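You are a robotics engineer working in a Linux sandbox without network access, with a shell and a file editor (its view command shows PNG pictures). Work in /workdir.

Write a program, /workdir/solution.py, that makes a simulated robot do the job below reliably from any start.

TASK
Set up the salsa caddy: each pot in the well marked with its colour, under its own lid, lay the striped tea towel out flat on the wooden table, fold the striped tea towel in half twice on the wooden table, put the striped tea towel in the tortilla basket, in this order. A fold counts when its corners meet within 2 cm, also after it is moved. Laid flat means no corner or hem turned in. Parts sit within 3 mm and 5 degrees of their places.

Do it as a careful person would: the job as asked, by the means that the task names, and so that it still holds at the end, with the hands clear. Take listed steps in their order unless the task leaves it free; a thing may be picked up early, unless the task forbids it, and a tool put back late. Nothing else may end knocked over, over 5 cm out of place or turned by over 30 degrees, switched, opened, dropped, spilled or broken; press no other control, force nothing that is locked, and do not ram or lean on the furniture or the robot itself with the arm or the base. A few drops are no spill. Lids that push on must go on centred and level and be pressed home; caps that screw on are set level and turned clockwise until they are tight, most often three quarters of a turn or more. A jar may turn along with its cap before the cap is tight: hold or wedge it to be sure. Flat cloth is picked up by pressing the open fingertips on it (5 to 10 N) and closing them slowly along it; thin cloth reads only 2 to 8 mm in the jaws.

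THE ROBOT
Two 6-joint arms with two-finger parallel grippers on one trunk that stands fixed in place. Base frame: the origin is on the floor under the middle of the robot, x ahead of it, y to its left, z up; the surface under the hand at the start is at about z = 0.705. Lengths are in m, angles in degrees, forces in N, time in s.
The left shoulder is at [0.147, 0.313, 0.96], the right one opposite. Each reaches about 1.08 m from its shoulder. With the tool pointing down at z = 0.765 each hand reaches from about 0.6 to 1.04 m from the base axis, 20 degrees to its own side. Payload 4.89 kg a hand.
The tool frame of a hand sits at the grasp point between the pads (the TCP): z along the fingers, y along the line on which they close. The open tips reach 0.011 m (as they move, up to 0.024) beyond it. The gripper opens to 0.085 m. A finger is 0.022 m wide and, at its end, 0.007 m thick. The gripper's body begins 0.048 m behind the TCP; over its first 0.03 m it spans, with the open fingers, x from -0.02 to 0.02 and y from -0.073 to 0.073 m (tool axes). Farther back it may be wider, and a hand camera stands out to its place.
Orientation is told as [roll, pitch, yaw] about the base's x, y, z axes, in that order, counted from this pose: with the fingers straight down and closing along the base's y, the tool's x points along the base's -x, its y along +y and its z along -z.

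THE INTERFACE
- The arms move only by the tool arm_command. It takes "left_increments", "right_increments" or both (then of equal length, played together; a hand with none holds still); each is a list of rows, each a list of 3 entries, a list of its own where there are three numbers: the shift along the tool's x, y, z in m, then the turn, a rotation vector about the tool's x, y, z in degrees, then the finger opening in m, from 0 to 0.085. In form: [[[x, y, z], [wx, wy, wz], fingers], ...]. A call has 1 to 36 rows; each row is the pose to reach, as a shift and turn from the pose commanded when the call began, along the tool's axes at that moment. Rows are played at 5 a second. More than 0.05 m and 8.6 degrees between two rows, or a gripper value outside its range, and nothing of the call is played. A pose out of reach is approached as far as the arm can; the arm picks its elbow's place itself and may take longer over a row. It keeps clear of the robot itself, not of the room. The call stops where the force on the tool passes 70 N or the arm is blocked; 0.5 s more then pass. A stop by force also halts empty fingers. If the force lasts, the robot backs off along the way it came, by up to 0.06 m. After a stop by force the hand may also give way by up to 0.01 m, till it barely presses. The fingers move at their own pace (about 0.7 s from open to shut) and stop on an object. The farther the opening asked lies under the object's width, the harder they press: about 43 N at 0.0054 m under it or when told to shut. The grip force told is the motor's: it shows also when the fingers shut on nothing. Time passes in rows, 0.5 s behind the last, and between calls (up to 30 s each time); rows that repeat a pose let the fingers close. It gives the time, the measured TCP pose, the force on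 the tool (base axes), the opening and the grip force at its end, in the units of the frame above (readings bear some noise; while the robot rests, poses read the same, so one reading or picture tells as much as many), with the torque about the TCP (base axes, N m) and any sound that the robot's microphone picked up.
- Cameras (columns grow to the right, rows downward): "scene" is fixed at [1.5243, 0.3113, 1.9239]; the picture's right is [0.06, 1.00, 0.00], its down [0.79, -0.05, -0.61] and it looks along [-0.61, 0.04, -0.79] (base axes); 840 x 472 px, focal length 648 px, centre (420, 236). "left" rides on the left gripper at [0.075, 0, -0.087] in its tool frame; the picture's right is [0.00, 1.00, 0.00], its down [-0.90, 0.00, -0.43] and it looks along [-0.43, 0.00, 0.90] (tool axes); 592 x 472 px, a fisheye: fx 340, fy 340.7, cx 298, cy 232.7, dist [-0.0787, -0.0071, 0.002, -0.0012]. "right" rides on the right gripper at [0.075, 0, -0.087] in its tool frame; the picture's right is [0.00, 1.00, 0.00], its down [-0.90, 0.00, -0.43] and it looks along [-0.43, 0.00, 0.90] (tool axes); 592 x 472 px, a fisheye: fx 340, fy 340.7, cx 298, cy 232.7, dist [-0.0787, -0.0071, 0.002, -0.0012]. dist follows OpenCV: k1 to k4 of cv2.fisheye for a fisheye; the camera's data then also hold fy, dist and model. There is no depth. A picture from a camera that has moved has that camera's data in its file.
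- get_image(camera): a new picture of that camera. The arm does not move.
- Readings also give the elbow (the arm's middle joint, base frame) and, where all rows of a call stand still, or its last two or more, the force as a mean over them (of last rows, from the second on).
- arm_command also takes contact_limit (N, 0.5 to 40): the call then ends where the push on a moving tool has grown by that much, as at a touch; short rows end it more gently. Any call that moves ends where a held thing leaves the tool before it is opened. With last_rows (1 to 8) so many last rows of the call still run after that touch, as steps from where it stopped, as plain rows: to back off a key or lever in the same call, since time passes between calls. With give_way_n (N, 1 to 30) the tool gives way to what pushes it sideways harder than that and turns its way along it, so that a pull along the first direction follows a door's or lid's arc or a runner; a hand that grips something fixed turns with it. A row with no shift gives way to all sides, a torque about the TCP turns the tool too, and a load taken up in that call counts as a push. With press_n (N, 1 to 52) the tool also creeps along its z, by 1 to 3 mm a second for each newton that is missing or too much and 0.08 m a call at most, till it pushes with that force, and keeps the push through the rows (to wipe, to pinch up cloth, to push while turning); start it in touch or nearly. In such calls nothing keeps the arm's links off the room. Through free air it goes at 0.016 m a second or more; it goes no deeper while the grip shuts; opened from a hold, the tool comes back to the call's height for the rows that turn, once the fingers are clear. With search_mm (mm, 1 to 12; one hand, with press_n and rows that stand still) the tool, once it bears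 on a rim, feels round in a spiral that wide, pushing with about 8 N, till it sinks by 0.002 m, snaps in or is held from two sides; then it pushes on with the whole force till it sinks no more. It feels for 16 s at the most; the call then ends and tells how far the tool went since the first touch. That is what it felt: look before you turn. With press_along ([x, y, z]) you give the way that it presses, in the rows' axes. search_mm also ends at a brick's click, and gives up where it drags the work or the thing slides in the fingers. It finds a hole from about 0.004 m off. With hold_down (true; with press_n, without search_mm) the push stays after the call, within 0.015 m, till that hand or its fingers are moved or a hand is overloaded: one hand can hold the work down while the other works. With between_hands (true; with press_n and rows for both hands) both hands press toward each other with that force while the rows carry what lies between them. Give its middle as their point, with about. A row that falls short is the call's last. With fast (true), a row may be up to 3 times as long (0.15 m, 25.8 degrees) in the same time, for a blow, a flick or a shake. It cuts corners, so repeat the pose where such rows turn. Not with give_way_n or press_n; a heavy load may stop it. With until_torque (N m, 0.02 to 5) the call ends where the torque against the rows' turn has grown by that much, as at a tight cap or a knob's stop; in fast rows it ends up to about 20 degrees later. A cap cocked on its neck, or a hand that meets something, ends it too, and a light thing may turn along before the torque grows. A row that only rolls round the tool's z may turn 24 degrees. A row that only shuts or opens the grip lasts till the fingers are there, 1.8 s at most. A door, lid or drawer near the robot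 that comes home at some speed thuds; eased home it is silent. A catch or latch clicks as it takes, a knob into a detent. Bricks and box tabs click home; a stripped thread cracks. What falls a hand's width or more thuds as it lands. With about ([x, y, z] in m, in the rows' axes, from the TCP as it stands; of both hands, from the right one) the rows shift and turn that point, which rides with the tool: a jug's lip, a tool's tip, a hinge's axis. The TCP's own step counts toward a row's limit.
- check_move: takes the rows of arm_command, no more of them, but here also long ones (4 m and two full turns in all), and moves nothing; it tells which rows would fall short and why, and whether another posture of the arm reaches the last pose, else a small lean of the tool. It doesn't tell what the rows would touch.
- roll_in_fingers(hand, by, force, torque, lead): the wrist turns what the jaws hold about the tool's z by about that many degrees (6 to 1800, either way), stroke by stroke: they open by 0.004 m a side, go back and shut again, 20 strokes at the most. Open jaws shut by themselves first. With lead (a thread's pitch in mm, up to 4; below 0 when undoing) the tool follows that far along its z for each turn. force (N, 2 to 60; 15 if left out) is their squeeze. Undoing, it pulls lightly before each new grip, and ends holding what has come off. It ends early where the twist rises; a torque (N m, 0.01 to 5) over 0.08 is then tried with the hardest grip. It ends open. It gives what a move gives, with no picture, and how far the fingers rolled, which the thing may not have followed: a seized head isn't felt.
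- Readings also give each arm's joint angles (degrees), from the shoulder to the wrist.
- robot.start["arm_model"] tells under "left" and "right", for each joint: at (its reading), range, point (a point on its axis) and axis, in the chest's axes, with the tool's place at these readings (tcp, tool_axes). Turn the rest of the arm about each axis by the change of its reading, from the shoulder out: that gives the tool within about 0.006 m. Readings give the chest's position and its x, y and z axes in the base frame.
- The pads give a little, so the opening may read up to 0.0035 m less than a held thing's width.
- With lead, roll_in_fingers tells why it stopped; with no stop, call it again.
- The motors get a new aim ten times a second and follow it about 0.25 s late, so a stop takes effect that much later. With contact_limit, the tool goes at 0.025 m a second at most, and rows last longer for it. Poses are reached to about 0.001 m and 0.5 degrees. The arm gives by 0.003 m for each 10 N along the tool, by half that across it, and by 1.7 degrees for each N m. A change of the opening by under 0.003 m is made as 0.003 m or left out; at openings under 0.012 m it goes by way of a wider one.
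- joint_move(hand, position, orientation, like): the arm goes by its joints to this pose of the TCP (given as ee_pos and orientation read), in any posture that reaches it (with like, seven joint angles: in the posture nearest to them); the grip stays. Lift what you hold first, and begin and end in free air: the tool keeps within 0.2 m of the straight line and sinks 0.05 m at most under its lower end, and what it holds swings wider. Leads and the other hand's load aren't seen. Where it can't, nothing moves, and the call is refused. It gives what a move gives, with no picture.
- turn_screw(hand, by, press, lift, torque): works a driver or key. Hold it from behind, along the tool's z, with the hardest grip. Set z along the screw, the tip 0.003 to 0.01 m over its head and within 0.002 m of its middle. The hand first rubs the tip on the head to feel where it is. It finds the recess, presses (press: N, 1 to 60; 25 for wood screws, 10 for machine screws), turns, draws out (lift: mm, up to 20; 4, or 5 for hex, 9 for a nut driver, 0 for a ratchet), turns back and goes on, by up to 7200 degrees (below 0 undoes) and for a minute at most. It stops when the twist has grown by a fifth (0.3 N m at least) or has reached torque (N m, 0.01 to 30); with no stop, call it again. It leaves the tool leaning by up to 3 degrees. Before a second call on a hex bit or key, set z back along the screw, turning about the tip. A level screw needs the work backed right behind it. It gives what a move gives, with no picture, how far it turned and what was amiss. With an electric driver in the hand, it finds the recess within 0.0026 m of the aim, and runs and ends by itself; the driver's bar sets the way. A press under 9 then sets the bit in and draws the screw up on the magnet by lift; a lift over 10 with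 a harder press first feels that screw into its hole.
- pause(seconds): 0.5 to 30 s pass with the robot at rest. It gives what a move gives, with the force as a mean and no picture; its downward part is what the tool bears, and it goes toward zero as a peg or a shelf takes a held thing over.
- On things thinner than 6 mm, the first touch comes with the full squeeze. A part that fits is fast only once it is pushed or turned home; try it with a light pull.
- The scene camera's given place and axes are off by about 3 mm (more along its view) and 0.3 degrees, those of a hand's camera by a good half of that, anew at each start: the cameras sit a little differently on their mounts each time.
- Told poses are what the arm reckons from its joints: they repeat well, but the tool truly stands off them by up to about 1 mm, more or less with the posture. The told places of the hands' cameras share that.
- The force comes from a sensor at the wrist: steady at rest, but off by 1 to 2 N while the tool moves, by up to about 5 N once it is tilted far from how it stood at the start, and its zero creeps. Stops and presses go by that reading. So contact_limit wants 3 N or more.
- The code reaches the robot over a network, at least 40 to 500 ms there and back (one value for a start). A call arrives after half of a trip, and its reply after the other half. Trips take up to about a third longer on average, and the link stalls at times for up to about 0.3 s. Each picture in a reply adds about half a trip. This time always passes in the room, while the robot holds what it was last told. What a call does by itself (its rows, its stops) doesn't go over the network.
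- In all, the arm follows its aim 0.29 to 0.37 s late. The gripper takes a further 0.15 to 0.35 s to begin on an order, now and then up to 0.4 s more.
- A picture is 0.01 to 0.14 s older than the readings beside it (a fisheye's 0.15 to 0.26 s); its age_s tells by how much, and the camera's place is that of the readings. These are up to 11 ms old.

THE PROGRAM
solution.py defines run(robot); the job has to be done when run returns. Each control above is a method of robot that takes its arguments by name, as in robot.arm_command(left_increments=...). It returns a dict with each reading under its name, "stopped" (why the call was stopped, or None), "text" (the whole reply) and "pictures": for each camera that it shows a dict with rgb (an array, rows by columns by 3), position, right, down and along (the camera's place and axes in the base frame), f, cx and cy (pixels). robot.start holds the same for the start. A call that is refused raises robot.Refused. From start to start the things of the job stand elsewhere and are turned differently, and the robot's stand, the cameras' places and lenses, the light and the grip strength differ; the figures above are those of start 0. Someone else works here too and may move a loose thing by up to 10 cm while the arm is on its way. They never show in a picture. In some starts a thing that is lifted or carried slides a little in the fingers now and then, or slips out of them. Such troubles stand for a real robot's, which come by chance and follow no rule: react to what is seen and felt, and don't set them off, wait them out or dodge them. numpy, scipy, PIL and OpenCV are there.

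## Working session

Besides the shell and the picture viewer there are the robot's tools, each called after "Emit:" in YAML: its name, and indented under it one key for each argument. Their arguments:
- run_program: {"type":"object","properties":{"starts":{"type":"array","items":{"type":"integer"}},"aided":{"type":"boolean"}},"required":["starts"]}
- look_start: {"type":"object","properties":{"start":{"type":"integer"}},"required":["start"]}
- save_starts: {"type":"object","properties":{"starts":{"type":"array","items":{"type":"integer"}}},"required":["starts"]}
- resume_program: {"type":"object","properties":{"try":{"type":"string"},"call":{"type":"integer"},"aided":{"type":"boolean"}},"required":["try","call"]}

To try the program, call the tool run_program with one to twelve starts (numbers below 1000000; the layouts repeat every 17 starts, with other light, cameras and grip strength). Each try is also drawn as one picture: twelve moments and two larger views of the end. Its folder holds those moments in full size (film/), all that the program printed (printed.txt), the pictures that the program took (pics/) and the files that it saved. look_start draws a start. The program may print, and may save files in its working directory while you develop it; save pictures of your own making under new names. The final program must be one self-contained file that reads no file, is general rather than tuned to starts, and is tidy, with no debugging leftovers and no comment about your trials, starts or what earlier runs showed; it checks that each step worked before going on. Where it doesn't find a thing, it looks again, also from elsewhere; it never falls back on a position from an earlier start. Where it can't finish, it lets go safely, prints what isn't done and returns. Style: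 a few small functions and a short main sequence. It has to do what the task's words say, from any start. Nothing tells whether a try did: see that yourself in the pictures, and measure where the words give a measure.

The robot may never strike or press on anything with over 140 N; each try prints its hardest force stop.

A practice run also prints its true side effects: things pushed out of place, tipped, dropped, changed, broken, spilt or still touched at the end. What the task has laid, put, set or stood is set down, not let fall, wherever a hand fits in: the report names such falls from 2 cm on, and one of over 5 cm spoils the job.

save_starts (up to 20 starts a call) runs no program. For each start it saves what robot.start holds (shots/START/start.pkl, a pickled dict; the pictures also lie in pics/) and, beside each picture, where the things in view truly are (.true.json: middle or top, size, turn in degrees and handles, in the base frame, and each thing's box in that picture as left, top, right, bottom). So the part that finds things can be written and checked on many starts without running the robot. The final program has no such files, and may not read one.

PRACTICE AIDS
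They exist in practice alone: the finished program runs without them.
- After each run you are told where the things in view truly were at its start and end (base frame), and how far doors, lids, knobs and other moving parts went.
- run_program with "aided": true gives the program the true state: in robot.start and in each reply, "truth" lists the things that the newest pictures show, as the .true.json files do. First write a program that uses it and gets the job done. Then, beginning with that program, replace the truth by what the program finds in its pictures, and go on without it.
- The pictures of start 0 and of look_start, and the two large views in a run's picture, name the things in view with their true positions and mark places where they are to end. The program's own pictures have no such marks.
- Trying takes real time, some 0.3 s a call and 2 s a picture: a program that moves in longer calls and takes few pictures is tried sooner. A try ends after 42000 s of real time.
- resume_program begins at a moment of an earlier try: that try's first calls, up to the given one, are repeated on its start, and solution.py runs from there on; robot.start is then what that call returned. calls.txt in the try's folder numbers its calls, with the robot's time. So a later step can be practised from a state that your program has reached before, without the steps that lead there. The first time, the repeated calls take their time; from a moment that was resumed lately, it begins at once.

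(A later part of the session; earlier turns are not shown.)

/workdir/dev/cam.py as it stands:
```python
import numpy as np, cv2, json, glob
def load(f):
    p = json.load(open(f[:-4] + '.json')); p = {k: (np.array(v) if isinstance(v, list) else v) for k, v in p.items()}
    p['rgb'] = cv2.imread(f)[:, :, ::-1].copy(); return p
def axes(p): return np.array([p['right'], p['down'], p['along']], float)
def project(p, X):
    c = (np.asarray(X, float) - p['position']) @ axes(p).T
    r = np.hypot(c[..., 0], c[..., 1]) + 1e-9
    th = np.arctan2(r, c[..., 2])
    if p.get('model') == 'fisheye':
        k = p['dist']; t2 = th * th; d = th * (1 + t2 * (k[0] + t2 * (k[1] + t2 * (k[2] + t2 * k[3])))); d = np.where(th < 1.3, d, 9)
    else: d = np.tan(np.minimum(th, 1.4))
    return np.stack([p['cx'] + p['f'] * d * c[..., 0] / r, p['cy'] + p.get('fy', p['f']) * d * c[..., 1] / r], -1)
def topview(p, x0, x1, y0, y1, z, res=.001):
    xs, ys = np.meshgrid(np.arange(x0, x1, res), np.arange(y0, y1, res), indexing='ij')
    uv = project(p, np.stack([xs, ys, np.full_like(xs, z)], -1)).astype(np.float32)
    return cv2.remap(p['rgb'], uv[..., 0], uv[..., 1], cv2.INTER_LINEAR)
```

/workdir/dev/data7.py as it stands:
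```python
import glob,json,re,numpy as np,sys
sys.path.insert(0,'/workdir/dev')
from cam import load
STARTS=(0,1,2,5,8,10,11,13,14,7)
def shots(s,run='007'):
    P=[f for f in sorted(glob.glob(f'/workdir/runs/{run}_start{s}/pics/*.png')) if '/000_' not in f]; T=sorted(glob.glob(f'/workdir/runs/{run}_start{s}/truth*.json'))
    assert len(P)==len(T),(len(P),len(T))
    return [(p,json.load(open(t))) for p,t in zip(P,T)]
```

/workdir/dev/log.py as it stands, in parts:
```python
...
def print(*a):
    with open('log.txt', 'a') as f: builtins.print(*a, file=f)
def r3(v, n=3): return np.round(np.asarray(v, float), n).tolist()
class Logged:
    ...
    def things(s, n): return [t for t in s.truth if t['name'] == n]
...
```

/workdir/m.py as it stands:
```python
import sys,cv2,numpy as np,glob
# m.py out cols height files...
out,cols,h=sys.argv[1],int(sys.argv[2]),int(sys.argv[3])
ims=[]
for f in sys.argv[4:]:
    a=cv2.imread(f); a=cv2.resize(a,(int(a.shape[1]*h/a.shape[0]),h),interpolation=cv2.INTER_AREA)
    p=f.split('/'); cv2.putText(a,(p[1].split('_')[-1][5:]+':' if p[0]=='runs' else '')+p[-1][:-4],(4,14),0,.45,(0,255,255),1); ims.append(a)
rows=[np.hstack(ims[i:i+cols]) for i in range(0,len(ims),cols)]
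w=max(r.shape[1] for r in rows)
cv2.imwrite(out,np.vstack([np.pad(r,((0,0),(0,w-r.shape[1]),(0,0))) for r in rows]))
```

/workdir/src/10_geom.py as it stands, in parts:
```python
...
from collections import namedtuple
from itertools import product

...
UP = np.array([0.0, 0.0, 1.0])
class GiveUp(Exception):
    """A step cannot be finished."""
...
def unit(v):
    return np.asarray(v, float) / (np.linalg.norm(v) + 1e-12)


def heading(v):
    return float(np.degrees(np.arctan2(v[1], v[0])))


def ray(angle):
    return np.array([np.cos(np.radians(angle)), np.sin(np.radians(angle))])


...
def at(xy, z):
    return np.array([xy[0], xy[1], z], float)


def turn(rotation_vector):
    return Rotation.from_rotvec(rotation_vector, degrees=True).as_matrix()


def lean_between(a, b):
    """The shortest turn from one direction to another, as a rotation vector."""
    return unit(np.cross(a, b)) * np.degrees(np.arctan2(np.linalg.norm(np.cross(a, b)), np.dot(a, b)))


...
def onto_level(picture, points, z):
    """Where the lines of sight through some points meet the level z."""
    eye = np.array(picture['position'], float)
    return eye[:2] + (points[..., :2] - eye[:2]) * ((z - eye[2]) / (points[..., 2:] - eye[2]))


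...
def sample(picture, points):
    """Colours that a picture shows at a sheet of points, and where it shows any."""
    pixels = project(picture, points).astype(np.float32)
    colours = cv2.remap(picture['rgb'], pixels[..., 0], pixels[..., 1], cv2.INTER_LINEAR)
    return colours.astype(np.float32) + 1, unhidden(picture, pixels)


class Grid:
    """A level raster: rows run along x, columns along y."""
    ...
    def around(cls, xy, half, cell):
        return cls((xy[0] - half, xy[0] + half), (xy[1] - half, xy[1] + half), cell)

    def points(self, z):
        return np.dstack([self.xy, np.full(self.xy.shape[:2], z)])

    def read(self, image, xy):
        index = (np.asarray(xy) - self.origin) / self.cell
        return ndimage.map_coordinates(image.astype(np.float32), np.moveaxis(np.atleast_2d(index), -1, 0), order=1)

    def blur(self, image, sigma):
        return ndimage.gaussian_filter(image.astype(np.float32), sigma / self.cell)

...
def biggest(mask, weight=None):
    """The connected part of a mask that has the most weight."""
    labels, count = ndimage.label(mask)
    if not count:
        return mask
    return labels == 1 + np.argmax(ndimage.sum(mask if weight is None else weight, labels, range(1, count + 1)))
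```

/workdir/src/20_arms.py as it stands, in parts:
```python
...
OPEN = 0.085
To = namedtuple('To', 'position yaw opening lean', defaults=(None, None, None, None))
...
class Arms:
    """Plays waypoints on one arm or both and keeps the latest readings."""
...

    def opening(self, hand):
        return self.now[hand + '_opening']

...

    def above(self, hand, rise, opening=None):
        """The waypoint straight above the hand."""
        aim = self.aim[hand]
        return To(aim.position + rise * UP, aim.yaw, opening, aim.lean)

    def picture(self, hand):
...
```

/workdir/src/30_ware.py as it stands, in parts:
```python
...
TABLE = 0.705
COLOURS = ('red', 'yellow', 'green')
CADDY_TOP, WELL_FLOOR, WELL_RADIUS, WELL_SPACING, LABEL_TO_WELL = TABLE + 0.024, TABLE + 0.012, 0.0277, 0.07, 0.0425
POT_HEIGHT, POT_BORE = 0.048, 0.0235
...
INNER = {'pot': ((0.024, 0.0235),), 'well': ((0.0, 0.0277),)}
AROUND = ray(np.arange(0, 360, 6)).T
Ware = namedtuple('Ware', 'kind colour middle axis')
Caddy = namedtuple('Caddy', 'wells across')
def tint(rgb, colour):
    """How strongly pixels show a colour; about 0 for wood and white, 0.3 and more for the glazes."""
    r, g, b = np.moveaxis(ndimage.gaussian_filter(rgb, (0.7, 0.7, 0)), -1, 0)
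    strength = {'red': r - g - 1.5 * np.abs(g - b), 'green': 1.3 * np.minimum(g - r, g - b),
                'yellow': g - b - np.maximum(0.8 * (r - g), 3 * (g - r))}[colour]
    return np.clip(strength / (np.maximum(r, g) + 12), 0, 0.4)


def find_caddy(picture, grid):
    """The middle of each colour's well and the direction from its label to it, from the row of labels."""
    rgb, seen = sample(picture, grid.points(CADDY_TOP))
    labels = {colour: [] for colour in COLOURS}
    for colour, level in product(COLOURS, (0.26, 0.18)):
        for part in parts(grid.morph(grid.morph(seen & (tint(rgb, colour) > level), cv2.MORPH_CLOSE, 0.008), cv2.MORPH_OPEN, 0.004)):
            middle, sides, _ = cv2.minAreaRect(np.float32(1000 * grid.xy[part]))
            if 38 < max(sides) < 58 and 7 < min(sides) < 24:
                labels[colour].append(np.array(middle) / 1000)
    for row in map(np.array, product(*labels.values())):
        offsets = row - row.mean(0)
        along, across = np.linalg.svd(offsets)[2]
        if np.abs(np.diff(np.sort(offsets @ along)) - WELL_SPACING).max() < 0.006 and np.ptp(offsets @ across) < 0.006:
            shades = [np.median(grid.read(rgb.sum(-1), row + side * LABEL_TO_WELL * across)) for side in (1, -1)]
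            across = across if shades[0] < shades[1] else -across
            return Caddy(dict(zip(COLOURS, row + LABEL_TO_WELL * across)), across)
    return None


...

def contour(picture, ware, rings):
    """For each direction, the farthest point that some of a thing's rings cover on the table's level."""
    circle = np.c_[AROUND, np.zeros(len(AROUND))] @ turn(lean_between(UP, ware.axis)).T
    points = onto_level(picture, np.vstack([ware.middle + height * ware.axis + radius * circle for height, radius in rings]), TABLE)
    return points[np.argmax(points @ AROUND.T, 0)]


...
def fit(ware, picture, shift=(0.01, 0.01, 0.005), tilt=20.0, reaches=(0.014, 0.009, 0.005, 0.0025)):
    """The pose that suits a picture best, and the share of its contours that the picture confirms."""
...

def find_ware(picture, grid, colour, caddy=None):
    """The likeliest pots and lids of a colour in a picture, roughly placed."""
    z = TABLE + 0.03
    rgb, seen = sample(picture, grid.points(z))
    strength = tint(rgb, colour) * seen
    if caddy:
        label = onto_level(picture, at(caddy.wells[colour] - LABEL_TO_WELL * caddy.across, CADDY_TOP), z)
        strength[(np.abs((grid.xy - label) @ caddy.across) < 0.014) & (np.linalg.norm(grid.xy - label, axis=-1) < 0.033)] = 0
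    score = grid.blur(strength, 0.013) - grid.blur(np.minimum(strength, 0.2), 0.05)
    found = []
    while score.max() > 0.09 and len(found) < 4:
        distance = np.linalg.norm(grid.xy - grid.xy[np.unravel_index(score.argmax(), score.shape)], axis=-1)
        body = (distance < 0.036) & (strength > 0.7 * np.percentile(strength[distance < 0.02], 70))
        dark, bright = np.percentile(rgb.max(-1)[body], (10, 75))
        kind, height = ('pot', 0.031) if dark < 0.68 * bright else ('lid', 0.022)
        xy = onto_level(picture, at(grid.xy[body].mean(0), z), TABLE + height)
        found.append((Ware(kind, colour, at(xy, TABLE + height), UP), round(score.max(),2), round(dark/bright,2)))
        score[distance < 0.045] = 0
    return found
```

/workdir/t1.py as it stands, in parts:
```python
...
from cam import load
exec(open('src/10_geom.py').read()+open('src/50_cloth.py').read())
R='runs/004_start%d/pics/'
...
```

View /workdir/viz/a.png

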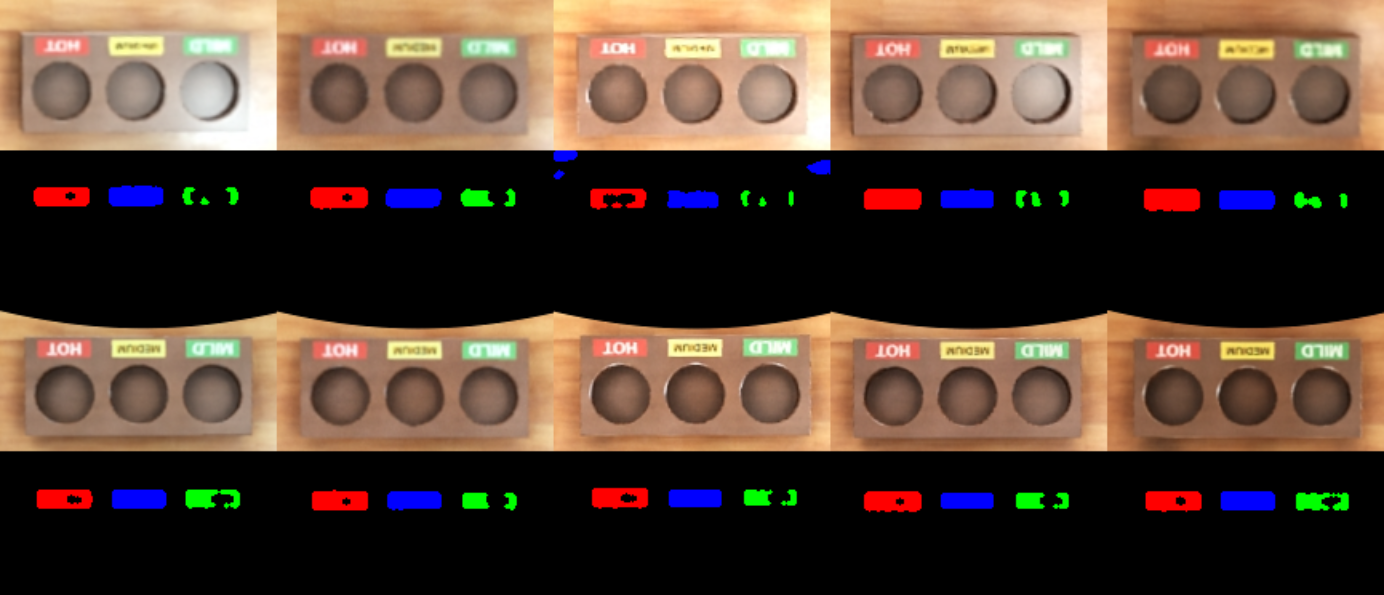

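```bash
cd /workdir && python3 - <<'E'
s=open('src/30_ware.py').read()
a=s.index('def find_caddy'); b=s.index('def contour')
s=s[:a]+'''def find_caddy(picture, near, half):
    """The middle of each colour's well and the direction from its label to it, from the row of labels."""
    grid, best = Grid.around((0, 0), half, 0.002), (0.05, None)
    for angle in range(-36, 37, 4):
        xy = near + grid.xy @ np.array([ray(angle), ray(angle + 90)])
        rgb, seen = sample(picture, np.dstack([xy, np.full(xy.shape[:2], CADDY_TOP)]))
        bars = [cv2.blur(tint(rgb, colour) * seen, (25, 7)) for colour in COLOURS]
        bars = [bar - np.maximum(np.roll(bar, 8, 0), np.roll(bar, -8, 0)) for bar in bars]
        for places in permutations((-1, 0, 1)):
            score = np.cbrt(np.prod([np.roll(bar, -35 * place, 1).clip(0) for bar, place in zip(bars, places)], 0))
            if score.max() > best[0]:
                middle = xy[np.unravel_index(score.argmax(), score.shape)] + LABEL_TO_WELL * ray(angle)
                wells = middle + WELL_SPACING * np.outer(places, ray(angle + 90))
                best = score.max(), Caddy(dict(zip(COLOURS, wells)), ray(angle))
    return best


'''+s[b:]
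a=s.index('def find_ware')
s=s[:a]+'''def find_ware(picture, near, half, kind, colour, caddy):
    """The likeliest pot or lid of a colour about a place, and how well the picture confirms it."""
    grid, z = Grid.around(near, half, 0.002), TABLE + {'pot': 0.031, 'lid': 0.022}[kind]
    rgb, seen = sample(picture, grid.points(z))
    strength = tint(rgb, colour) * seen
    label = grid.xy - onto_level(picture, at(caddy.wells[colour] - LABEL_TO_WELL * caddy.across, CADDY_TOP), z)
    strength[(np.abs(label @ caddy.across) < 0.012) & (np.linalg.norm(label, axis=-1) < 0.03)] = 0
    score = grid.blur(strength, 0.013) - grid.blur(np.minimum(strength, 0.2), 0.05)
    found = [(None, 0.0)]
    while score.max() > 0.1 and len(found) < 4:
        distance = np.linalg.norm(grid.xy - grid.xy[np.unravel_index(score.argmax(), score.shape)], axis=-1)
        body = biggest((distance < 0.055) & (strength > 0.6 * np.percentile(strength[distance < 0.02], 70)), distance < 0.02)
        dark, bright = np.percentile(rgb.max(-1)[body], (5, 80))
        if (dark < 0.65 * bright) == (kind == 'pot'):
            found.append(fit(Ware(kind, colour, at(grid.xy[body].mean(0), z), UP), picture))
        score[(distance < 0.04) | body] = 0
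    return max(found, key=lambda pair: pair[1])
'''
open('src/30_ware.py','w').write(s)
s=open('src/10_geom.py').read().replace('import product','import permutations, product'); open('src/10_geom.py','w').write(s)
E
cat > t2.py <<'E'
import sys,time,glob; sys.path.insert(0,'dev')
from data7 import *
exec(''.join(open(f).read() for f in sorted(glob.glob('src/*.py'))))
np.set_printoptions(precision=1,suppress=True,linewidth=200)
def tr(T,w): return min((t for t in T if t['name']=='salsa '+w.kind),key=lambda t:np.linalg.norm(t['centre']-w.middle))
def tl(w): return np.degrees(np.arccos(w.axis[2]))
E=[]
for s in STARTS:
    S=shots(s); c=np.array([t for x in S for t in x[1] if t['name']=='salsa caddy'][0]['centre']); out=[s]
    for k in (0,3):
        p=load(S[k][0]); T=S[k][1]
        t0=time.time(); sc,W=find_caddy(p,np.array([.55,.6]),.3); t0=time.time()-t0
        if not W: out+=['NONE']; continue
        wf=[fit(Ware('well',None,at(w,CADDY_TOP),UP),p,(.005,.005,0),0,(.006,.003)) for w in W[0].values()]
        out+=[round(sc,2),((np.array(list(W[0].values()))-c[:2]-[[.0075,-.07],[.0075,0],[.0075,.07]])*1000).mean(0), np.array([(m.middle[:2]-c[:2]-[.0075,d])*1000 for (m,_),d in zip(wf,(-.07,0,.07))]).ravel(),np.array([x[1] for x in wf])]
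    print(*out,round(t0,1))
    for k in range(6):
        q=load(S[4+3*k][0]); T=S[4+3*k][1]; kind=('pot','lid')[k>2]; col=('yellow','green','red','green','red','yellow')[k]
        a,sa=find_ware(p,c[:2]+(.15,0),.3,kind,col,W)
        b,sb=find_ware(q,a.middle,.13,kind,col,W) if a else (None,0)
        if not b: print('  MISSING',kind,col,a); continue
        t=tr(T,b)
        E.append([[*((e.middle-t['centre'])*1000),tl(e)-t['tilt'],sh,k] for e,sh in ((a,sa),(b,sb))])
        if np.abs(E[-1][1][:4]).max()>5: print('   ',kind,col,t['tilt'],np.array(E[-1]).ravel())
E=np.array(E)
for k in range(6):
    e=E[E[:,0,5]==k][...,:5]*[1,1,1,1,100]; print(k,'mean',*e.mean(0),'std ',*e.std(0))
E
python3 t2.py
```

```text
0 0.27 [-2. -2.] [-3.  -1.4 -2.9 -2.3 -2.9 -3. ] [1. 1. 1.] 0.27 [-2.  0.] [-1.   1.2 -1.2  0.4 -1.3 -0.8] [1. 1. 1.] 0.4
1 0.23 [-4. -2.] [-3.5 -1.5 -3.8 -1.3 -4.1 -1.7] [1.  0.9 0.9] 0.27 [-4. -2.] [-2.5 -0.8 -2.5 -0.9 -2.4 -1.3] [1. 1. 1.] 0.3
2 0.21 [-2. -4.] [-3.  -3.2 -3.  -4.1 -3.5 -4.9] [1.  1.  0.8] 0.23 [0. 0.] [-0.3  0.2 -0.5 -0.4 -0.6 -1.9] [1. 1. 1.] 0.3
5 0.23 [ 0. -2.] [-0.9 -2.1 -1.1 -2.5 -0.9 -2.8] [0.9 1.  1. ] 0.23 [ 0. -2.] [ 1.3 -0.8  1.3 -1.3  1.4 -2.3] [1. 1. 1.] 0.4
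8 0.25 [-2.  0.] [-2.  -0.5 -1.8 -0.4 -1.6 -0.6] [1. 1. 1.] 0.26 [-2.  0.] [-1.3 -0.1 -1.4 -0.3 -1.3 -0.5] [1. 1. 1.] 0.3
10 0.21 [-2. -4.] [-2.2 -2.7 -2.  -3.2 -2.2 -4.2] [1.  0.9 0.9] 0.2 [ 0. -2.] [-0.  -0.7  0.  -1.3 -0.  -2.3] [1.  1.  0.9] 0.4
    lid green 22 [-0.2 -3.1 -6.5 -2.5  0.8  3.   0.7 -0.9 -5.4  0.2  0.9  3. ]
11 0.15 [0. 0.] [-0.2 -0.2  0.1 -0.5 -0.2 -0.5] [1. 1. 1.] 0.22 [-2.  2.] [-0.3  2.4 -0.5  2.3 -0.7  2.4] [1. 1. 1.] 0.4
    pot green 0 [ 0.2  2.5 -1.8  0.2  0.8  1.   2.1  6.4 -3.2 13.2  0.7  1. ]
13 0.24 [0. 0.] [ 0.   0.4  0.6 -0.3  0.4 -1. ] [1.  0.9 0.9] 0.26 [2. 0.] [1.6 2.  2.  1.2 2.  0. ] [1.  0.9 0.9] 0.3
    pot green 0 [ 2.6 -0.  -6.3  0.8  0.7  1.   0.8  6.9 -4.8 12.1  0.8  1. ]
14 0.22 [ 0. -2.] [-0.4 -2.6 -0.5 -3.  -0.8 -3.9] [1.  0.9 0.8] 0.23 [ 2. -2.] [ 1.4 -1.4  1.3 -2.   1.2 -2.9] [1. 1. 1.] 0.4
7 0.19 [ 0. -4.] [-0.7 -3.5 -0.3 -4.1 -0.6 -4.8] [1.  0.9 0.7] 0.21 [ 0. -2.] [-0.5 -0.2 -0.4 -0.7 -0.2 -1.8] [1. 1. 1.] 0.4
0 mean [-2.  -0.3  1.1  0.2 94.1] [-0.4 -0.1  1.   0.1 97.8] std  [1.2 1.6 1.5 0.4 4.6] [0.9 2.  1.8 0.2 2. ]
1 mean [ 0.6 -0.7 -4.8  0.6 80.6] [-0.   1.5 -0.5  2.9 89.8] std  [1.8 1.4 2.9 0.3 7.6] [1.2 3.3 2.4 4.9 8.9]
2 mean [ 1.2  0.8 -5.8  0.8 83.9] [-0.3 -0.3  0.7  0.4 91.3] std  [1.9 1.5 4.  0.7 4.7] [ 0.9  1.9  1.7  1.3 10.2]
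3 mean [-0.5 -0.2  0.1  0.6 91.7] [-0.  -0.2 -0.3  0.8 97.2] std  [2.1 1.6 3.6 2.8 5.2] [1.2 1.  2.1 0.9 3.1]
4 mean [-0.6 -0.9 -1.   3.3 96.7] [-0.3 -0.1  0.5  1.4 99.7] std  [1.3 1.2 1.3 1.4 4.9] [1.2 1.2 1.6 0.6 1. ]
5 mean [-1.2 -0.9  1.5  1.4 95.5] [-0.3  0.2  1.4  0.9 99.8] std  [1.4 1.7 3.3 2.7 6.2] [1.  1.7 1.  0.7 0.5]
```

```bash
cd /workdir && cat > t3.py <<'E'
import sys,time,glob; sys.path.insert(0,'dev')
from data7 import *
exec(''.join(open(f).read() for f in sorted(glob.glob('src/*.py'))))
np.set_printoptions(precision=1,suppress=True,linewidth=200)
def tl(w): return np.degrees(np.arccos(w.axis[2]))
for s in STARTS[:7]:
    S=shots(s); print(s)
    for k in range(6):
        q=load(S[5+3*k][0]); T=S[5+3*k][1]; kind=('pot','lid')[k>2]; col=('yellow','green','red','green','red','yellow')[k]
        eye=np.array(q['position']); fw=unit(np.array(q['along'])[:2]); tcp=eye+at(.075*fw,-.087)
        ts=[t for t in T if t['name']=='salsa '+kind and np.linalg.norm(t['centre']-tcp)<.04]
        if not ts: continue
        t=ts[0]
        w,sh=fit(Ware(kind,col,tcp-(0,0,(.02,.026)[k>2]),UP),q,(.004,.004,.005),8,(.02,.012,.007,.004))
        o=[]
        cs=[t for t in T if t['name']=='salsa caddy']
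        if cs and k<3:
            c=np.array(cs[0]['centre']); wl=min([c[:2]+(.0075,d) for d in (-.07,0,.07)],key=lambda x:np.linalg.norm(x-eye[:2]))
            m,ms=fit(Ware('well',None,at(wl,CADDY_TOP),UP),q,(.005,.005,0),0,(.006,.003)); o=[(m.middle[:2]-wl)*1000,round(ms,2),cs[0]['yaw'] if 'yaw' in cs[0] else '']
        print('  ',kind,col[0],(w.middle-t['centre'])*1000,f'tilt {tl(w):.0f}@{heading(w.axis):.0f} true {t["tilt"]} sh {sh:.2f}',*o)
E
python3 t3.py
```

```text
0
   pot y [-0.4  1.7 -2. ] tilt 1@81 true 0 sh 0.67 [-0.9  1.9] 0.77 -90.0
   pot g [-0.8  1.7 -2.1] tilt 1@80 true 0 sh 0.66 [-0.   2.3] 0.5 -90.0
   pot r [-0.4  2.4 -1.7] tilt 4@-7 true 4 sh 0.65 [-4.9 -1.5] 0.62 -95.0
   lid g [-1.  2. -2.] tilt 2@90 true 0 sh 0.38
   lid r [-0.9  1.5 -1.6] tilt 2@-172 true 0 sh 0.47
   lid y [-0.6  2.2 -0.5] tilt 1@75 true 0 sh 0.52
1
   pot y [ 0.5 -3.3  2.6] tilt 1@-110 true 0 sh 0.62 [ 1.2 -2.6] 0.95 -90.0
   pot g [ 0.5 -3.2  1.6] tilt 1@-78 true 0 sh 0.60 [0.7 1.8] 0.48 -90.0
   pot r [-0.1 -3.3  1.5] tilt 1@-74 true 0 sh 0.61 [-2.6 -2.9] 0.62 -93.0
   lid g [-0.1 -2.9  2.6] tilt 1@-149 true 0 sh 0.43
   lid y [ 0.  -3.8  3.3] tilt 2@-49 true 0 sh 0.43
2
   pot y [ 0.2 -0.3 -1.7] tilt 0@136 true 0 sh 0.59 [-0.1 -0.2] 0.62 -90.0
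   pot g [-0.1 -0.7 -1.8] tilt 1@60 true 0 sh 0.63 [0.4 0.6] 0.52 -90.0
   pot r [ 0.  -0.1 -2.7] tilt 1@49 true 0 sh 0.54 [-1.2 -4.8] 0.5 -92.0
   lid g [ 0.3 -1.  -2. ] tilt 1@61 true 0 sh 0.42
   lid y [-0.7  0.4 -1. ] tilt 6@9 true 8 sh 0.50
5
   pot y [-0.2 -0.8 -0.2] tilt 1@-87 true 0 sh 0.58 [-0.2 -0.1] 0.9 -90.0
   pot g [-0.3 -0.9 -0.5] tilt 1@-77 true 0 sh 0.57 [-1.4  4.8] 0.37 -90.0
   pot r [-1.5 -0.1 -0.4] tilt 1@-77 true 1 sh 0.55 [-7.5 -1.2] 0.58 -96.0
   lid g [-1.9 -1.5  0.6] tilt 4@-109 true 3 sh 0.33
   lid r [-1.  -0.7 -0.1] tilt 2@-98 true 0 sh 0.40
   lid y [-1.1 -0.5  0.8] tilt 1@-82 true 1 sh 0.50
8
   pot y [-0.7  1.9  2.4] tilt 1@96 true 0 sh 0.62 [-0.   1.6] 1.0 -90.0
   pot g [-0.3  1.7  2.5] tilt 1@73 true 0 sh 0.63 [0.6 1.5] 0.52 -90.0
   pot r [-0.6  2.   3. ] tilt 1@128 true 0 sh 0.54 [-3.1 -2.1] 0.48 -90.0
   lid g [-0.3  1.6  3.4] tilt 1@107 true 0 sh 0.40
   lid r [-0.6  1.8  3.9] tilt 2@135 true 0 sh 0.40
   lid y [-0.7  2.2  2.9] tilt 2@110 true 0 sh 0.48
10
   pot y [-1.3  1.5 -1.1] tilt 1@58 true 0 sh 0.75 [-2.3  1.5] 0.98 -90.0
   pot g [-1.2  1.4 -0.6] tilt 1@71 true 0 sh 0.67 [-1.1  2.4] 0.5 -90.0
   pot r [-1.4  1.2 -0.6] tilt 1@72 true 0 sh 0.57 [-0.1 -4.4] 0.38 -90.0
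   lid y [-1.8  2.  -0.9] tilt 2@80 true 0 sh 0.53
11
   pot y [ 0.4 -0.1  2.3] tilt 1@-18 true 1 sh 0.72 [0.1 1.3] 0.95 -90.0
   pot g [-0.3  0.2  2. ] tilt 1@-92 true 0 sh 0.59 [ 1.7 -4.3] 0.35 -90.0
   pot r [-0.5 -0.4  2.4] tilt 0@-63 true 0 sh 0.62 [ 0.7 -1. ] 0.57 -90.0
   lid g [-0.3  0.4  2.9] tilt 1@-159 true 0 sh 0.43
   lid r [ 0.3 -1.   2.7] tilt 2@-57 true 0 sh 0.42
   lid y [ 0.1 -0.2  3.2] tilt 6@-165 true 5 sh 0.48
```

```bash
cd /workdir && python3 - <<'E'
s=open('src/30_ware.py').read()
s=s.replace("best = Grid.around((0, 0), half, 0.002), (0.05, None)","best = Grid.around((0, 0), half, 0.002), (0.08, None)")
s=s.replace("""ray(angle))
    return best
""","""ray(angle))
    return best[1]
""")
a=s.index('CADDY_TOP, WELL_FLOOR'); b=s.index('AROUND = ')
s=s[:a]+'''CADDY_TOP, WELL_SPACING, LABEL_TO_WELL = TABLE + 0.024, 0.07, 0.0425
SEAT = {'pot': TABLE + 0.036, 'lid': TABLE + 0.068}                # height of the middle when in place
OUTER = {'pot': ((-0.024, 0.0265), (0.024, 0.027)),                 # rings: (height above the middle, radius)
         'seated pot': ((-0.012, 0.0267), (0.024, 0.027)),
         'lid': ((-0.0145, 0.0228), (-0.0078, 0.027), (-0.0068, 0.027), (0.0145, 0.0075)),
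         'seated lid': ((-0.044, 0.0267), (-0.0068, 0.027), (0.0145, 0.0075))}
INNER = {'pot': ((0.024, 0.0235),), 'seated pot': ((0.024, 0.0235),), 'well': ((0.0, 0.0277),)}
'''+s[b:]
a=s.index('def find_ware')
s=s[:a]+'''def hollow(brightness):
    dark, bright = np.percentile(brightness, (5, 80))
    return dark < 0.65 * bright


def fit_resting(ware, picture):
    """Like fit, but a thing counts as upright unless a tilt suits the picture clearly better."""
    upright, tilted = fit(ware, picture, tilt=0), fit(ware, picture)
    return tilted if tilted[1] > upright[1] + 0.04 else upright


def find_ware(picture, near, half, kind, colour, caddy):
    """The pot or lid of a colour about a place, or None."""
    grid, z = Grid.around(near, half, 0.002), TABLE + {'pot': 0.031, 'lid': 0.022}[kind]
    rgb, seen = sample(picture, grid.points(z))
    strength = tint(rgb, colour) * seen
    label = grid.xy - onto_level(picture, at(caddy.wells[colour] - LABEL_TO_WELL * caddy.across, CADDY_TOP), z)
    strength[(np.abs(label @ caddy.across) < 0.012) & (np.linalg.norm(label, axis=-1) < 0.03)] = 0
    score = grid.blur(strength, 0.013) - grid.blur(np.minimum(strength, 0.2), 0.05)
    found = [(None, 0.5)]
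    for _ in range(3):
        if score.max() < 0.1:
            break
        distance = np.linalg.norm(grid.xy - grid.xy[np.unravel_index(score.argmax(), score.shape)], axis=-1)
        body = biggest((distance < 0.055) & (strength > 0.6 * np.percentile(strength[distance < 0.02], 70)), distance < 0.02)
        if hollow(rgb.max(-1)[body]) == (kind == 'pot'):
            middle = at(grid.xy[body].mean(0), z)
            raised = at(onto_level(picture, middle, SEAT[kind]), SEAT[kind])
            on_caddy = min(np.linalg.norm(raised[:2] - well) for well in caddy.wells.values()) < 0.025
            found.append(fit_resting(Ware(kind, colour, raised if on_caddy else middle, UP), picture))
        score[(distance < 0.04) | body] = 0
    return max(found, key=lambda pair: pair[1])[0]


def shown_in_place(picture, caddy, kind, colour):
    """Whether a picture shows the open pot, or the pot under its lid, in the well of its colour."""
    seat = at(caddy.wells[colour], SEAT[kind])
    ware, share = fit(Ware('seated ' + kind, colour, seat, UP), picture, (0.003, 0.003, 0.002), 0, (0.008, 0.004))
    rgb, _ = sample(picture, Grid.around(seat, 0.019, 0.001).points(SEAT['lid'] - 0.008))
    return share > 0.55 and np.linalg.norm(ware.middle[:2] - seat[:2]) < 0.005 and hollow(rgb.max(-1)) == (kind == 'pot')
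'''
open('src/30_ware.py','w').write(s)
s=open('src/20_arms.py').read()
s=s.replace('''    def opening(self, hand):''','''    def moment(self, hand):
        return np.array(self.now[hand + '_moment'], float)

    def opening(self, hand):''')
open('src/20_arms.py','w').write(s)
E
cat > src/40_salsa.py <<'E'


# ---------------------------------------------------------------- setting up the caddy

Grip = namedtuple('Grip', 'height before shut width carry foot')
GRIPS = {'pot': Grip(height=0.021, before=OPEN, shut=0.048, width=0.0535, carry=TABLE + 0.125, foot=0.012),
         'lid': Grip(height=0.026, before=0.05, shut=0.008, width=0.016, carry=TABLE + 0.135, foot=0.0065)}
SPOTS = ((0, 0), (0.12, 0), (0, -0.2), (0, 0.2), (-0.12, 0), (0.25, -0.15), (0.25, 0.15))


class Salsa:
    """The left hand puts the pots into their wells and the lids onto their pots."""

    def __init__(self, arms):
        self.arms, self.caddy, self.seated, self.height_error = arms, None, set(), 0.0

    def move(self, *way, **options):
        return self.arms.move({'left': way}, **options)

    def look(self, xy, z=TABLE + 0.345):
        self.move(To(at(xy + (0.105, 0), z), 0))
        return self.arms.picture('left')

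    def survey(self):
        """Find the caddy afresh; gives the picture."""
        near = np.mean(list(self.caddy.wells.values()), 0) if self.caddy else np.array([0.5, 0.55])
        for spot in SPOTS:
            picture = self.look(near + spot)
            self.caddy = find_caddy(picture, near + spot, 0.26)
            if self.caddy:
                middle = np.mean(list(self.caddy.wells.values()), 0)
                return picture if np.linalg.norm(middle - near - spot) < 0.04 else self.survey()
        raise GiveUp('the salsa caddy is not to be seen')

    def search(self, picture, kind, colour):
        """Find a loose pot or lid, and the yaw that keeps the fingers farthest from the other things."""
        near = np.mean(list(self.caddy.wells.values()), 0)
        for spot in SPOTS:
            picture = self.look(near + spot) if any(spot) else picture
            ware = find_ware(picture, near + spot + (0.1, 0), 0.3, kind, colour, self.caddy)
            if ware:
                others = [find_ware(picture, ware.middle, 0.14, 'pot', other, self.caddy) for other in COLOURS
                          if (kind, colour) != ('pot', other)]
                return ware, free_yaw(ware, [other.middle[:2] for other in others if other])
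        raise GiveUp(f'the {colour} {kind} is not to be seen')

    def pick(self, ware, yaw):
        """Look closely, take the thing along its axis and lift it; tells whether it is held."""
        grip = GRIPS[ware.kind]
        self.move(To(at(ware.middle, ware.middle[2] + 0.125), yaw, OPEN))
        ware = find_ware(self.arms.picture('left'), ware.middle, 0.07, ware.kind, ware.colour, self.caddy)
        if not ware:
            return False
        grasp = ware.middle + grip.height * ware.axis
        self.move(To(grasp + 0.045 * ware.axis, yaw, grip.before, lean_between(UP, ware.axis)))
        if not self.move(self.arms.toward('left', grasp), step=0.005, contact_limit=6):
            self.move(To(opening=grip.shut))
        if abs(self.arms.opening('left') - grip.width) > 0.004 or self.arms.aim['left'].opening > grip.width:
            self.withdraw(grip.before)
            return False
        return not self.move(self.arms.above('left', 0.02), To(at(grasp, grip.carry)), step=0.03)

    def withdraw(self, opening):
        self.move(To(opening=opening))
        self.move(self.arms.above('left', 0.07), To(opening=OPEN))

    def aim(self, kind, colour):
        """See the held thing and its place in one picture; gives the waypoint that would seat it."""
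        arms, grip = self.arms, GRIPS[kind]
        yaw = heading(self.caddy.across) + np.copysign(90, arms.aim['left'].yaw)
        well = self.caddy.wells[colour]
        if self.move(To(at(well + 0.075 * ray(yaw), grip.carry), yaw), step=0.03):
            return None
        picture, tcp = arms.picture('left'), arms.position('left')
        held, _ = fit(Ware(kind, colour, tcp - grip.height * UP, UP), picture, (0.004, 0.004, 0.005), 8, (0.02, 0.012, 0.007, 0.004))
        place = Ware('well', None, at(well, CADDY_TOP), UP) if kind == 'pot' else Ware('seated pot', colour, at(well, SEAT['pot']), UP)
        place, share = fit(place, picture, (0.005, 0.005, 0), 0, (0.009, 0.005, 0.003))
        print('   aim', r3(held.middle - tcp, 4), r3(held.axis), r3(place.middle[:2] - well, 4), share)
        if share < 0.6:
            return None
        lean = lean_between(held.axis, UP) * (held.axis[2] < np.cos(np.radians(2)))
        return To(at(place.middle, SEAT[kind] + self.height_error) - turn(lean) @ (held.middle - tcp), yaw, None, lean)

    def insert(self, goal, kind):
        """Lower the held thing; where it lands on the rim, step away from the point that touches."""
        arms, foot, position = self.arms, GRIPS[kind].foot, goal.position
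        if self.move(goal._replace(position=at(position, arms.position('left')[2])),
                     goal._replace(position=position + (foot + 0.007) * UP), To(), To(), step=0.025):
            return False
        force, moment = arms.force('left'), arms.moment('left')
        for _ in range(8):
            self.move(arms.toward('left', position - 0.006 * UP), step=0.002, contact_limit=4)
            push, torque = arms.force('left') - force, arms.moment('left') - moment
            height = arms.position('left')[2] - position[2]
            print('   insert', r3(height, 4), r3(push, 1), r3(torque))
            if not self.holds(kind):
                return False
            if height < foot / 2:
                self.height_error += height * (kind == 'pot')
                return True
            touch = np.cross(UP, torque) - 0.045 * push * (1, 1, 0)
            position = position - 0.001 * unit(touch)
            self.move(arms.above('left', 0.005), arms.toward('left', at(position, arms.position('left')[2] + 0.003)), step=0.005)
        self.move(To(at(position, GRIPS[kind].carry)))
        return False

    def holds(self, kind):
        return abs(self.arms.opening('left') - GRIPS[kind].width) < 0.004

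    def place(self, kind, colour):
        for attempt in range(4):
            if attempt:
                self.survey()
            goal = self.aim(kind, colour)
            if goal and self.holds(kind) and self.insert(goal, kind):
                self.seated.add((kind, colour))
                break
            if not self.holds(kind):
                break
        else:
            raise GiveUp(f'the {colour} {kind} does not go into its place')
        self.withdraw(GRIPS[kind].width + 0.016)

    def set_up(self):
        for _ in range(20):
            picture = self.survey()
            for colour in COLOURS:
                kind = 'lid' if ('lid', colour) in self.seated else 'pot'
                if not shown_in_place(picture, self.caddy, kind, colour):
                    self.seated.discard((kind, colour))
            missing = [thing for thing in product(SEAT, COLOURS) if thing not in self.seated]
            print('MISSING', missing)
            if not missing:
                return
            if self.pick(*self.search(picture, *missing[0])):
                self.place(*missing[0])
        raise GiveUp('the salsa caddy is not set up')


def free_yaw(ware, obstacles):
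    """The yaw at which the open fingers keep clear of obstacles and close along the thing's tilt, if any."""
    def merit(yaw):
        fingers = ware.middle[:2] + np.outer((0.048, -0.048), ray(yaw + 90))
        room = min([0.06] + [np.linalg.norm(fingers - xy, axis=1).min() for xy in obstacles])
        return room + 0.03 * abs(ware.axis[:2] @ ray(yaw + 90)) - 0.00001 * abs(yaw)
    return max(range(-90, 91, 15), key=merit)
E
python3 - <<'E'
s=open('/workdir/src/20_arms.py').read()
s=s.replace('''    def above(self, hand, rise, opening=None):
        """The waypoint straight above the hand."""
        aim = self.aim[hand]
        return To(aim.position + rise * UP, aim.yaw, opening, aim.lean)
''','''    def toward(self, hand, position):
        """The waypoint that shifts the hand without turning it."""
        return To(position, lean=self.aim[hand].lean)

    def above(self, hand, rise):
        return self.toward(hand, self.aim[hand].position + rise * UP)
''')
open('/workdir/src/20_arms.py','w').write(s)
E
cat > dev/e7.py <<'E'

def run(robot):
    robot = Logged(robot); arms = Arms(robot)
    arms.move({'right': [To([.45, -.25, 1.1], 0)], 'left': [To([.605, .55, 1.05], 0)]})
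    try:
        Salsa(arms).set_up()
        builtins.print('done', robot.n)
    except GiveUp as e:
        builtins.print('GIVE UP', e)
E
cat mock.py; cat > t3.py <<'E'
import sys,time,glob; sys.path.insert(0,'dev')
from data7 import *
exec(''.join(open(f).read() for f in sorted(glob.glob('src/*.py'))))
for s in STARTS:
    S=shots(s); p=load(S[22][0]); W=find_caddy(p,np.array([.55,.6]),.26)
    print(s,W and [(shown_in_place(p,W,'pot',c)*1,shown_in_place(p,W,'lid',c)*1) for c in COLOURS],[(t['centre'][2],t['tilt']) for t in sorted(S[22][1],key=lambda t:t.get('centre',[0,0])[1]) if t['name']=='salsa lid'])
E
python3 t3.py
```

```text
"""smoke test: python3 mock.py START  (kinematic mock; pictures are the start's)"""
import pickle,json,sys,os,runpy,numpy as np
from scipy.spatial.transform import Rotation as Rot
sys.path.insert(0,'/workdir/dev'); import kin
n=int(sys.argv[1]); S=pickle.load(open(f'/workdir/shots/{n}/start.pkl','rb')); T=json.load(open(f'/workdir/shots/{n}/pics/000_scene.true.json'))['things']
D=np.diag([-1.,1,-1])
class R:
    class Refused(Exception): pass
    def __init__(s):
        s.start=dict(S,truth=T); s.t=0; s.p={h:(np.array(S[h+'_ee_pos']),kin.ori(*S[h+'_orientation']),.085) for h in('left','right')}; s.q={h:None for h in s.p}
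    def reply(s):
        r=dict(t=s.t,stopped=None,text='',truth=T)
        for h,(p,A,g) in s.p.items():
            r.update({h+'_ee_pos':p.round(4).tolist(),h+'_orientation':Rot.from_matrix(A@D).as_euler('xyz',degrees=True).round(1).tolist(),h+'_ft_force':[0,0,0],h+'_mean force':[0,0,0],h+'_moment':[0,0,0],h+'_opening':round(max(g,.002),4),h+'_grasp_force':0})
        return r
    def arm_command(s,**k):
        L={len(v) for a,v in k.items() if 'incr' in a}; assert len(L)==1 and 1<=min(L)<=36,L
        json.dumps(k)
        for h in s.p:
            if h+'_increments' in k:
                p0,A0,_=s.p[h]; a,B=np.zeros(3),np.eye(3)
                for d,w,g in k[h+'_increments']:
                    W=Rot.from_rotvec(w,degrees=True).as_matrix(); assert np.linalg.norm(d-a)<=.05 and np.degrees(Rot.from_matrix(B.T@W).magnitude())<=8.6 and 0<=g<=.085,(d,a,w,g); a,B=np.array(d),W
                s.p[h]=(p0+A0@a,A0@B,g); s.q[h],e=kin.ik(h,s.p[h][0],s.p[h][1],s.q[h])
                if e>.002: print('UNREACHABLE',h,s.p[h][0].round(3),round(e,3),s.q[h].round())
        s.t+=.2*min(L)+.5; return s.reply()
    def pause(s,seconds): s.t+=seconds; return s.reply()
    def get_image(s,camera): return dict(pictures={camera:S['pictures'][camera]},truth=T,text='',stopped=None)
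os.makedirs(f'/tmp/mock_start{n}',exist_ok=True); os.chdir(f'/tmp/mock_start{n}'); open('log.txt','w')
r=R(); runpy.run_path('/workdir/solution.py')['run'](r); print('ok, t',round(r.t))
0 [(np.int64(0), np.int64(0)), (np.int64(0), np.int64(0)), (np.int64(0), np.int64(1))] [(0.786, 0), (0.777, 22), (0.773, 0)]
1 None [(0.728, 0), (0.773, 0), (0.776, 10)]
2 None [(0.773, 0), (0.728, 0), (0.776, 11)]
5 None [(0.014, 138), (0.776, 13), (0.776, 6)]
8 [(np.int64(0), np.int64(1)), (np.int64(0), np.int64(1)), (np.int64(0), np.int64(1))] [(0.773, 0), (0.773, 0), (0.773, 0)]
10 [(np.int64(1), np.int64(0)), (np.int64(0), np.int64(1)), (np.int64(1), np.int64(0))] [(0.725, 17), (0.773, 0), (0.729, 0)]
11 [(np.int64(0), np.int64(1)), (np.int64(0), np.int64(1)), (np.int64(0), np.int64(1))] [(0.773, 0), (0.776, 8), (0.773, 0)]
13 [(np.int64(0), np.int64(0)), (np.int64(0), np.int64(1)), (np.int64(0), np.int64(1))] [(0.776, 14), (0.773, 0), (0.773, 0)]
14 [(np.int64(0), np.int64(1)), (np.int64(0), np.int64(0)), (np.int64(0), np.int64(1))] [(0.773, 0), (0.732, 0), (0.773, 0)]
7 None [(0.729, 0), (0.773, 0), (0.773, 0)]
```

```bash
cd /workdir && python3 - <<'E'
import sys; sys.path.insert(0,'dev')
from data7 import *
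import subprocess
subprocess.run(['python3','m.py','viz/a.png','3','400']+[shots(s)[22][0] for s in (1,2,7,8,11,14)])
E
```

```text
(no output)
```

View /workdir/viz/a.png

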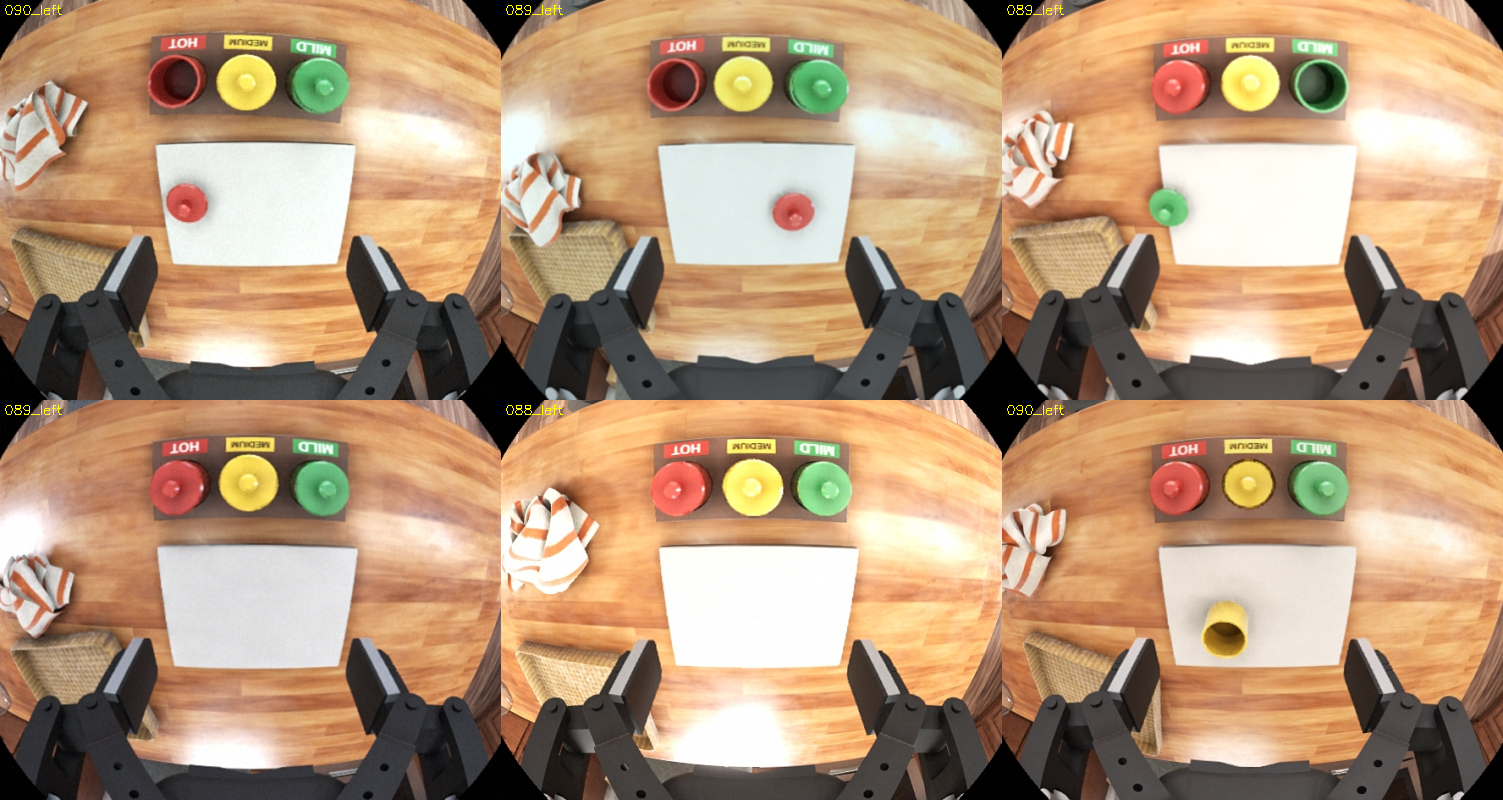

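```bash
cd /workdir && python3 - <<'E'
s=open('src/30_ware.py').read()
s=s.replace('''        bars = [cv2.blur(tint(rgb, colour) * seen, (25, 7)) for colour in COLOURS]
        bars = [bar - np.maximum(np.roll(bar, 8, 0), np.roll(bar, -8, 0)) for bar in bars]
''','''        bars = [label_score(tint(rgb, colour) * seen) for colour in COLOURS]
''')
s=s.replace('''def find_caddy(''','''def label_score(strength):
    """Where a raster of 2 mm cells shows a label: coloured at both ends, plain before it and behind the ends."""
    patch = cv2.blur(strength, (5, 7))
    ends = patch - np.maximum(np.roll(patch, -7, 0), np.roll(cv2.blur(strength, (25, 5)), 7, 0))
    return (np.roll(ends, 10, 1) + np.roll(ends, -10, 1)) / 2 - np.abs(np.roll(ends, 10, 1) - np.roll(ends, -10, 1)) / 4


def find_caddy(''')
s=s.replace("return share > 0.55 and","return share > 0.5 and")
open('src/30_ware.py','w').write(s)
E
sed -i 's/(shown_in_place(p,W,.pot.,c)\*1,shown_in_place(p,W,.lid.,c)\*1)/(int(shown_in_place(p,W,"pot",c)),int(shown_in_place(p,W,"lid",c)))/' t3.py; python3 t3.py; sed -i 's/t0=time.time(); sc,W=/sc=0; t0=time.time(); W=/; s/a,sa=find_ware(\(.*\))$/a,sa=find_ware(\1),0/; s/b,sb=find_ware(q,a.middle,.13,kind,col,W) if a else (None,0)/b,sb=find_ware(q,a.middle,.13,kind,col,W) if a else None,0/' t2.py; python3 t2.py | cut -c1-200
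```

```text
0 [(0, 0), (0, 1), (0, 1)] [(0.786, 0), (0.777, 22), (0.773, 0)]
1 [(1, 0), (0, 1), (0, 1)] [(0.728, 0), (0.773, 0), (0.776, 10)]
2 [(1, 0), (0, 1), (0, 1)] [(0.773, 0), (0.728, 0), (0.776, 11)]
5 [(0, 0), (0, 1), (0, 1)] [(0.014, 138), (0.776, 13), (0.776, 6)]
8 [(0, 1), (0, 1), (0, 1)] [(0.773, 0), (0.773, 0), (0.773, 0)]
10 [(1, 0), (0, 1), (1, 0)] [(0.725, 17), (0.773, 0), (0.729, 0)]
11 [(0, 1), (0, 1), (0, 1)] [(0.773, 0), (0.776, 8), (0.773, 0)]
13 [(0, 1), (0, 1), (0, 1)] [(0.776, 14), (0.773, 0), (0.773, 0)]
14 [(0, 1), (0, 0), (0, 1)] [(0.773, 0), (0.732, 0), (0.773, 0)]
7 [(0, 1), (0, 1), (1, 0)] [(0.729, 0), (0.773, 0), (0.773, 0)]
0 0 [-2.  0.] [-3.  -1.4 -3.  -2.2 -3.  -3. ] [1. 1. 1.] 0 [0. 0.] [-1.   1.2 -1.2  0.4 -1.3 -0.8] [1.  0.9 1. ] 0.3
1 0 [-2.  0.] [-3.4 -1.4 -3.8 -1.3 -4.1 -1.8] [0.9 0.9 0.9] 0 [-2.  0.] [-2.5 -0.8 -2.5 -1.  -2.3 -1.4] [1. 1. 1.] 0.4
2 0 [-2. -2.] [-3.  -3.2 -3.  -4.2 -3.4 -4.9] [1.  1.  0.9] 0 [0. 0.] [-0.3  0.2 -0.5 -0.4 -0.6 -1.9] [1. 1. 1.] 0.3
5 0 [ 0. -2.] [-0.9 -2.1 -1.1 -2.5 -0.9 -2.8] [0.9 1.  1. ] 0 [ 2. -2.] [ 1.2 -0.8  1.4 -1.2  1.4 -2.2] [1.  1.  0.9] 0.4
8 0 [-2.  0.] [-2.  -0.5 -1.8 -0.4 -1.6 -0.6] [1. 1. 1.] 0 [-2.  0.] [-1.3 -0.1 -1.4 -0.3 -1.3 -0.5] [1. 1. 1.] 0.4
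10 0 [ 0. -4.] [-2.2 -2.7 -2.2 -3.3 -2.3 -4.2] [1.  0.9 0.9] 0 [ 0. -2.] [-0.  -0.7  0.  -1.3 -0.  -2.3] [1.  1.  0.9] 0.4
    lid green 22 [-0.2 -3.1 -6.5 -2.5  0.   3.   0.7 -0.9 -5.4  0.2  0.   3. ]
11 0 [0. 0.] [-0.2 -0.2  0.1 -0.5 -0.2 -0.5] [1. 1. 1.] 0 [0. 2.] [-0.3  2.5 -0.5  2.3 -0.7  2.4] [1. 1. 1.] 0.4
13 0 [2. 0.] [ 0.   0.4  0.6 -0.3  0.4 -1. ] [1.  1.  0.9] 0 [2. 2.] [1.6 2.  2.1 1.2 2.1 0. ] [0.9 0.9 0.9] 0.4
14 0 [ 0. -2.] [-0.4 -2.6 -0.5 -3.  -0.8 -3.9] [1.  0.9 0.8] 0 [ 2. -2.] [ 1.4 -1.4  1.3 -2.   1.2 -2.9] [1. 1. 1.] 0.4
7 0 [ 2. -2.] [-0.7 -3.5 -0.3 -4.1 -0.6 -4.7] [1.  1.  0.7] 0 [0. 0.] [-0.6 -0.1 -0.4 -0.7 -0.2 -1.8] [1. 1. 1.] 0.4
0 mean [-2.  -0.3  1.3 -0.   0. ] [-0.4 -0.1  1.  -0.   0. ] std  [1.2 1.5 1.5 0.3 0. ] [0.9 2.  1.8 0.2 0. ]
1 mean [ 0.5 -0.7 -4.3  0.   0. ] [-0.2  0.1  0.5  0.   0. ] std  [1.8 1.4 2.5 0.  0. ] [1.  2.1 1.7 0.  0. ]
2 mean [ 1.1  0.8 -5.6  0.6  0. ] [-0.3 -0.5  0.8 -0.3  0. ] std  [1.9 1.5 4.1 0.7 0. ] [0.9 1.8 1.8 0.4 0. ]
3 mean [-0.6 -0.4 -0.4 -0.8  0. ] [-0.  -0.1 -0.7  0.1  0. ] std  [2.  1.5 3.4 2.  0. ] [1.2 1.  2.  0.8 0. ]
4 mean [-0.6 -0.6 -1.3  0.   0. ] [-0.3 -0.1 -0.1  0.   0. ] std  [1.2 1.3 1.3 0.  0. ] [1.3 1.2 1.9 0.  0. ]
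5 mean [-1.2 -0.8  1.2  0.6  0. ] [-0.2  0.3  1.5  0.2  0. ] std  [1.4 1.7 3.3 2.6 0. ] [1.  1.7 1.1 0.5 0. ]
```

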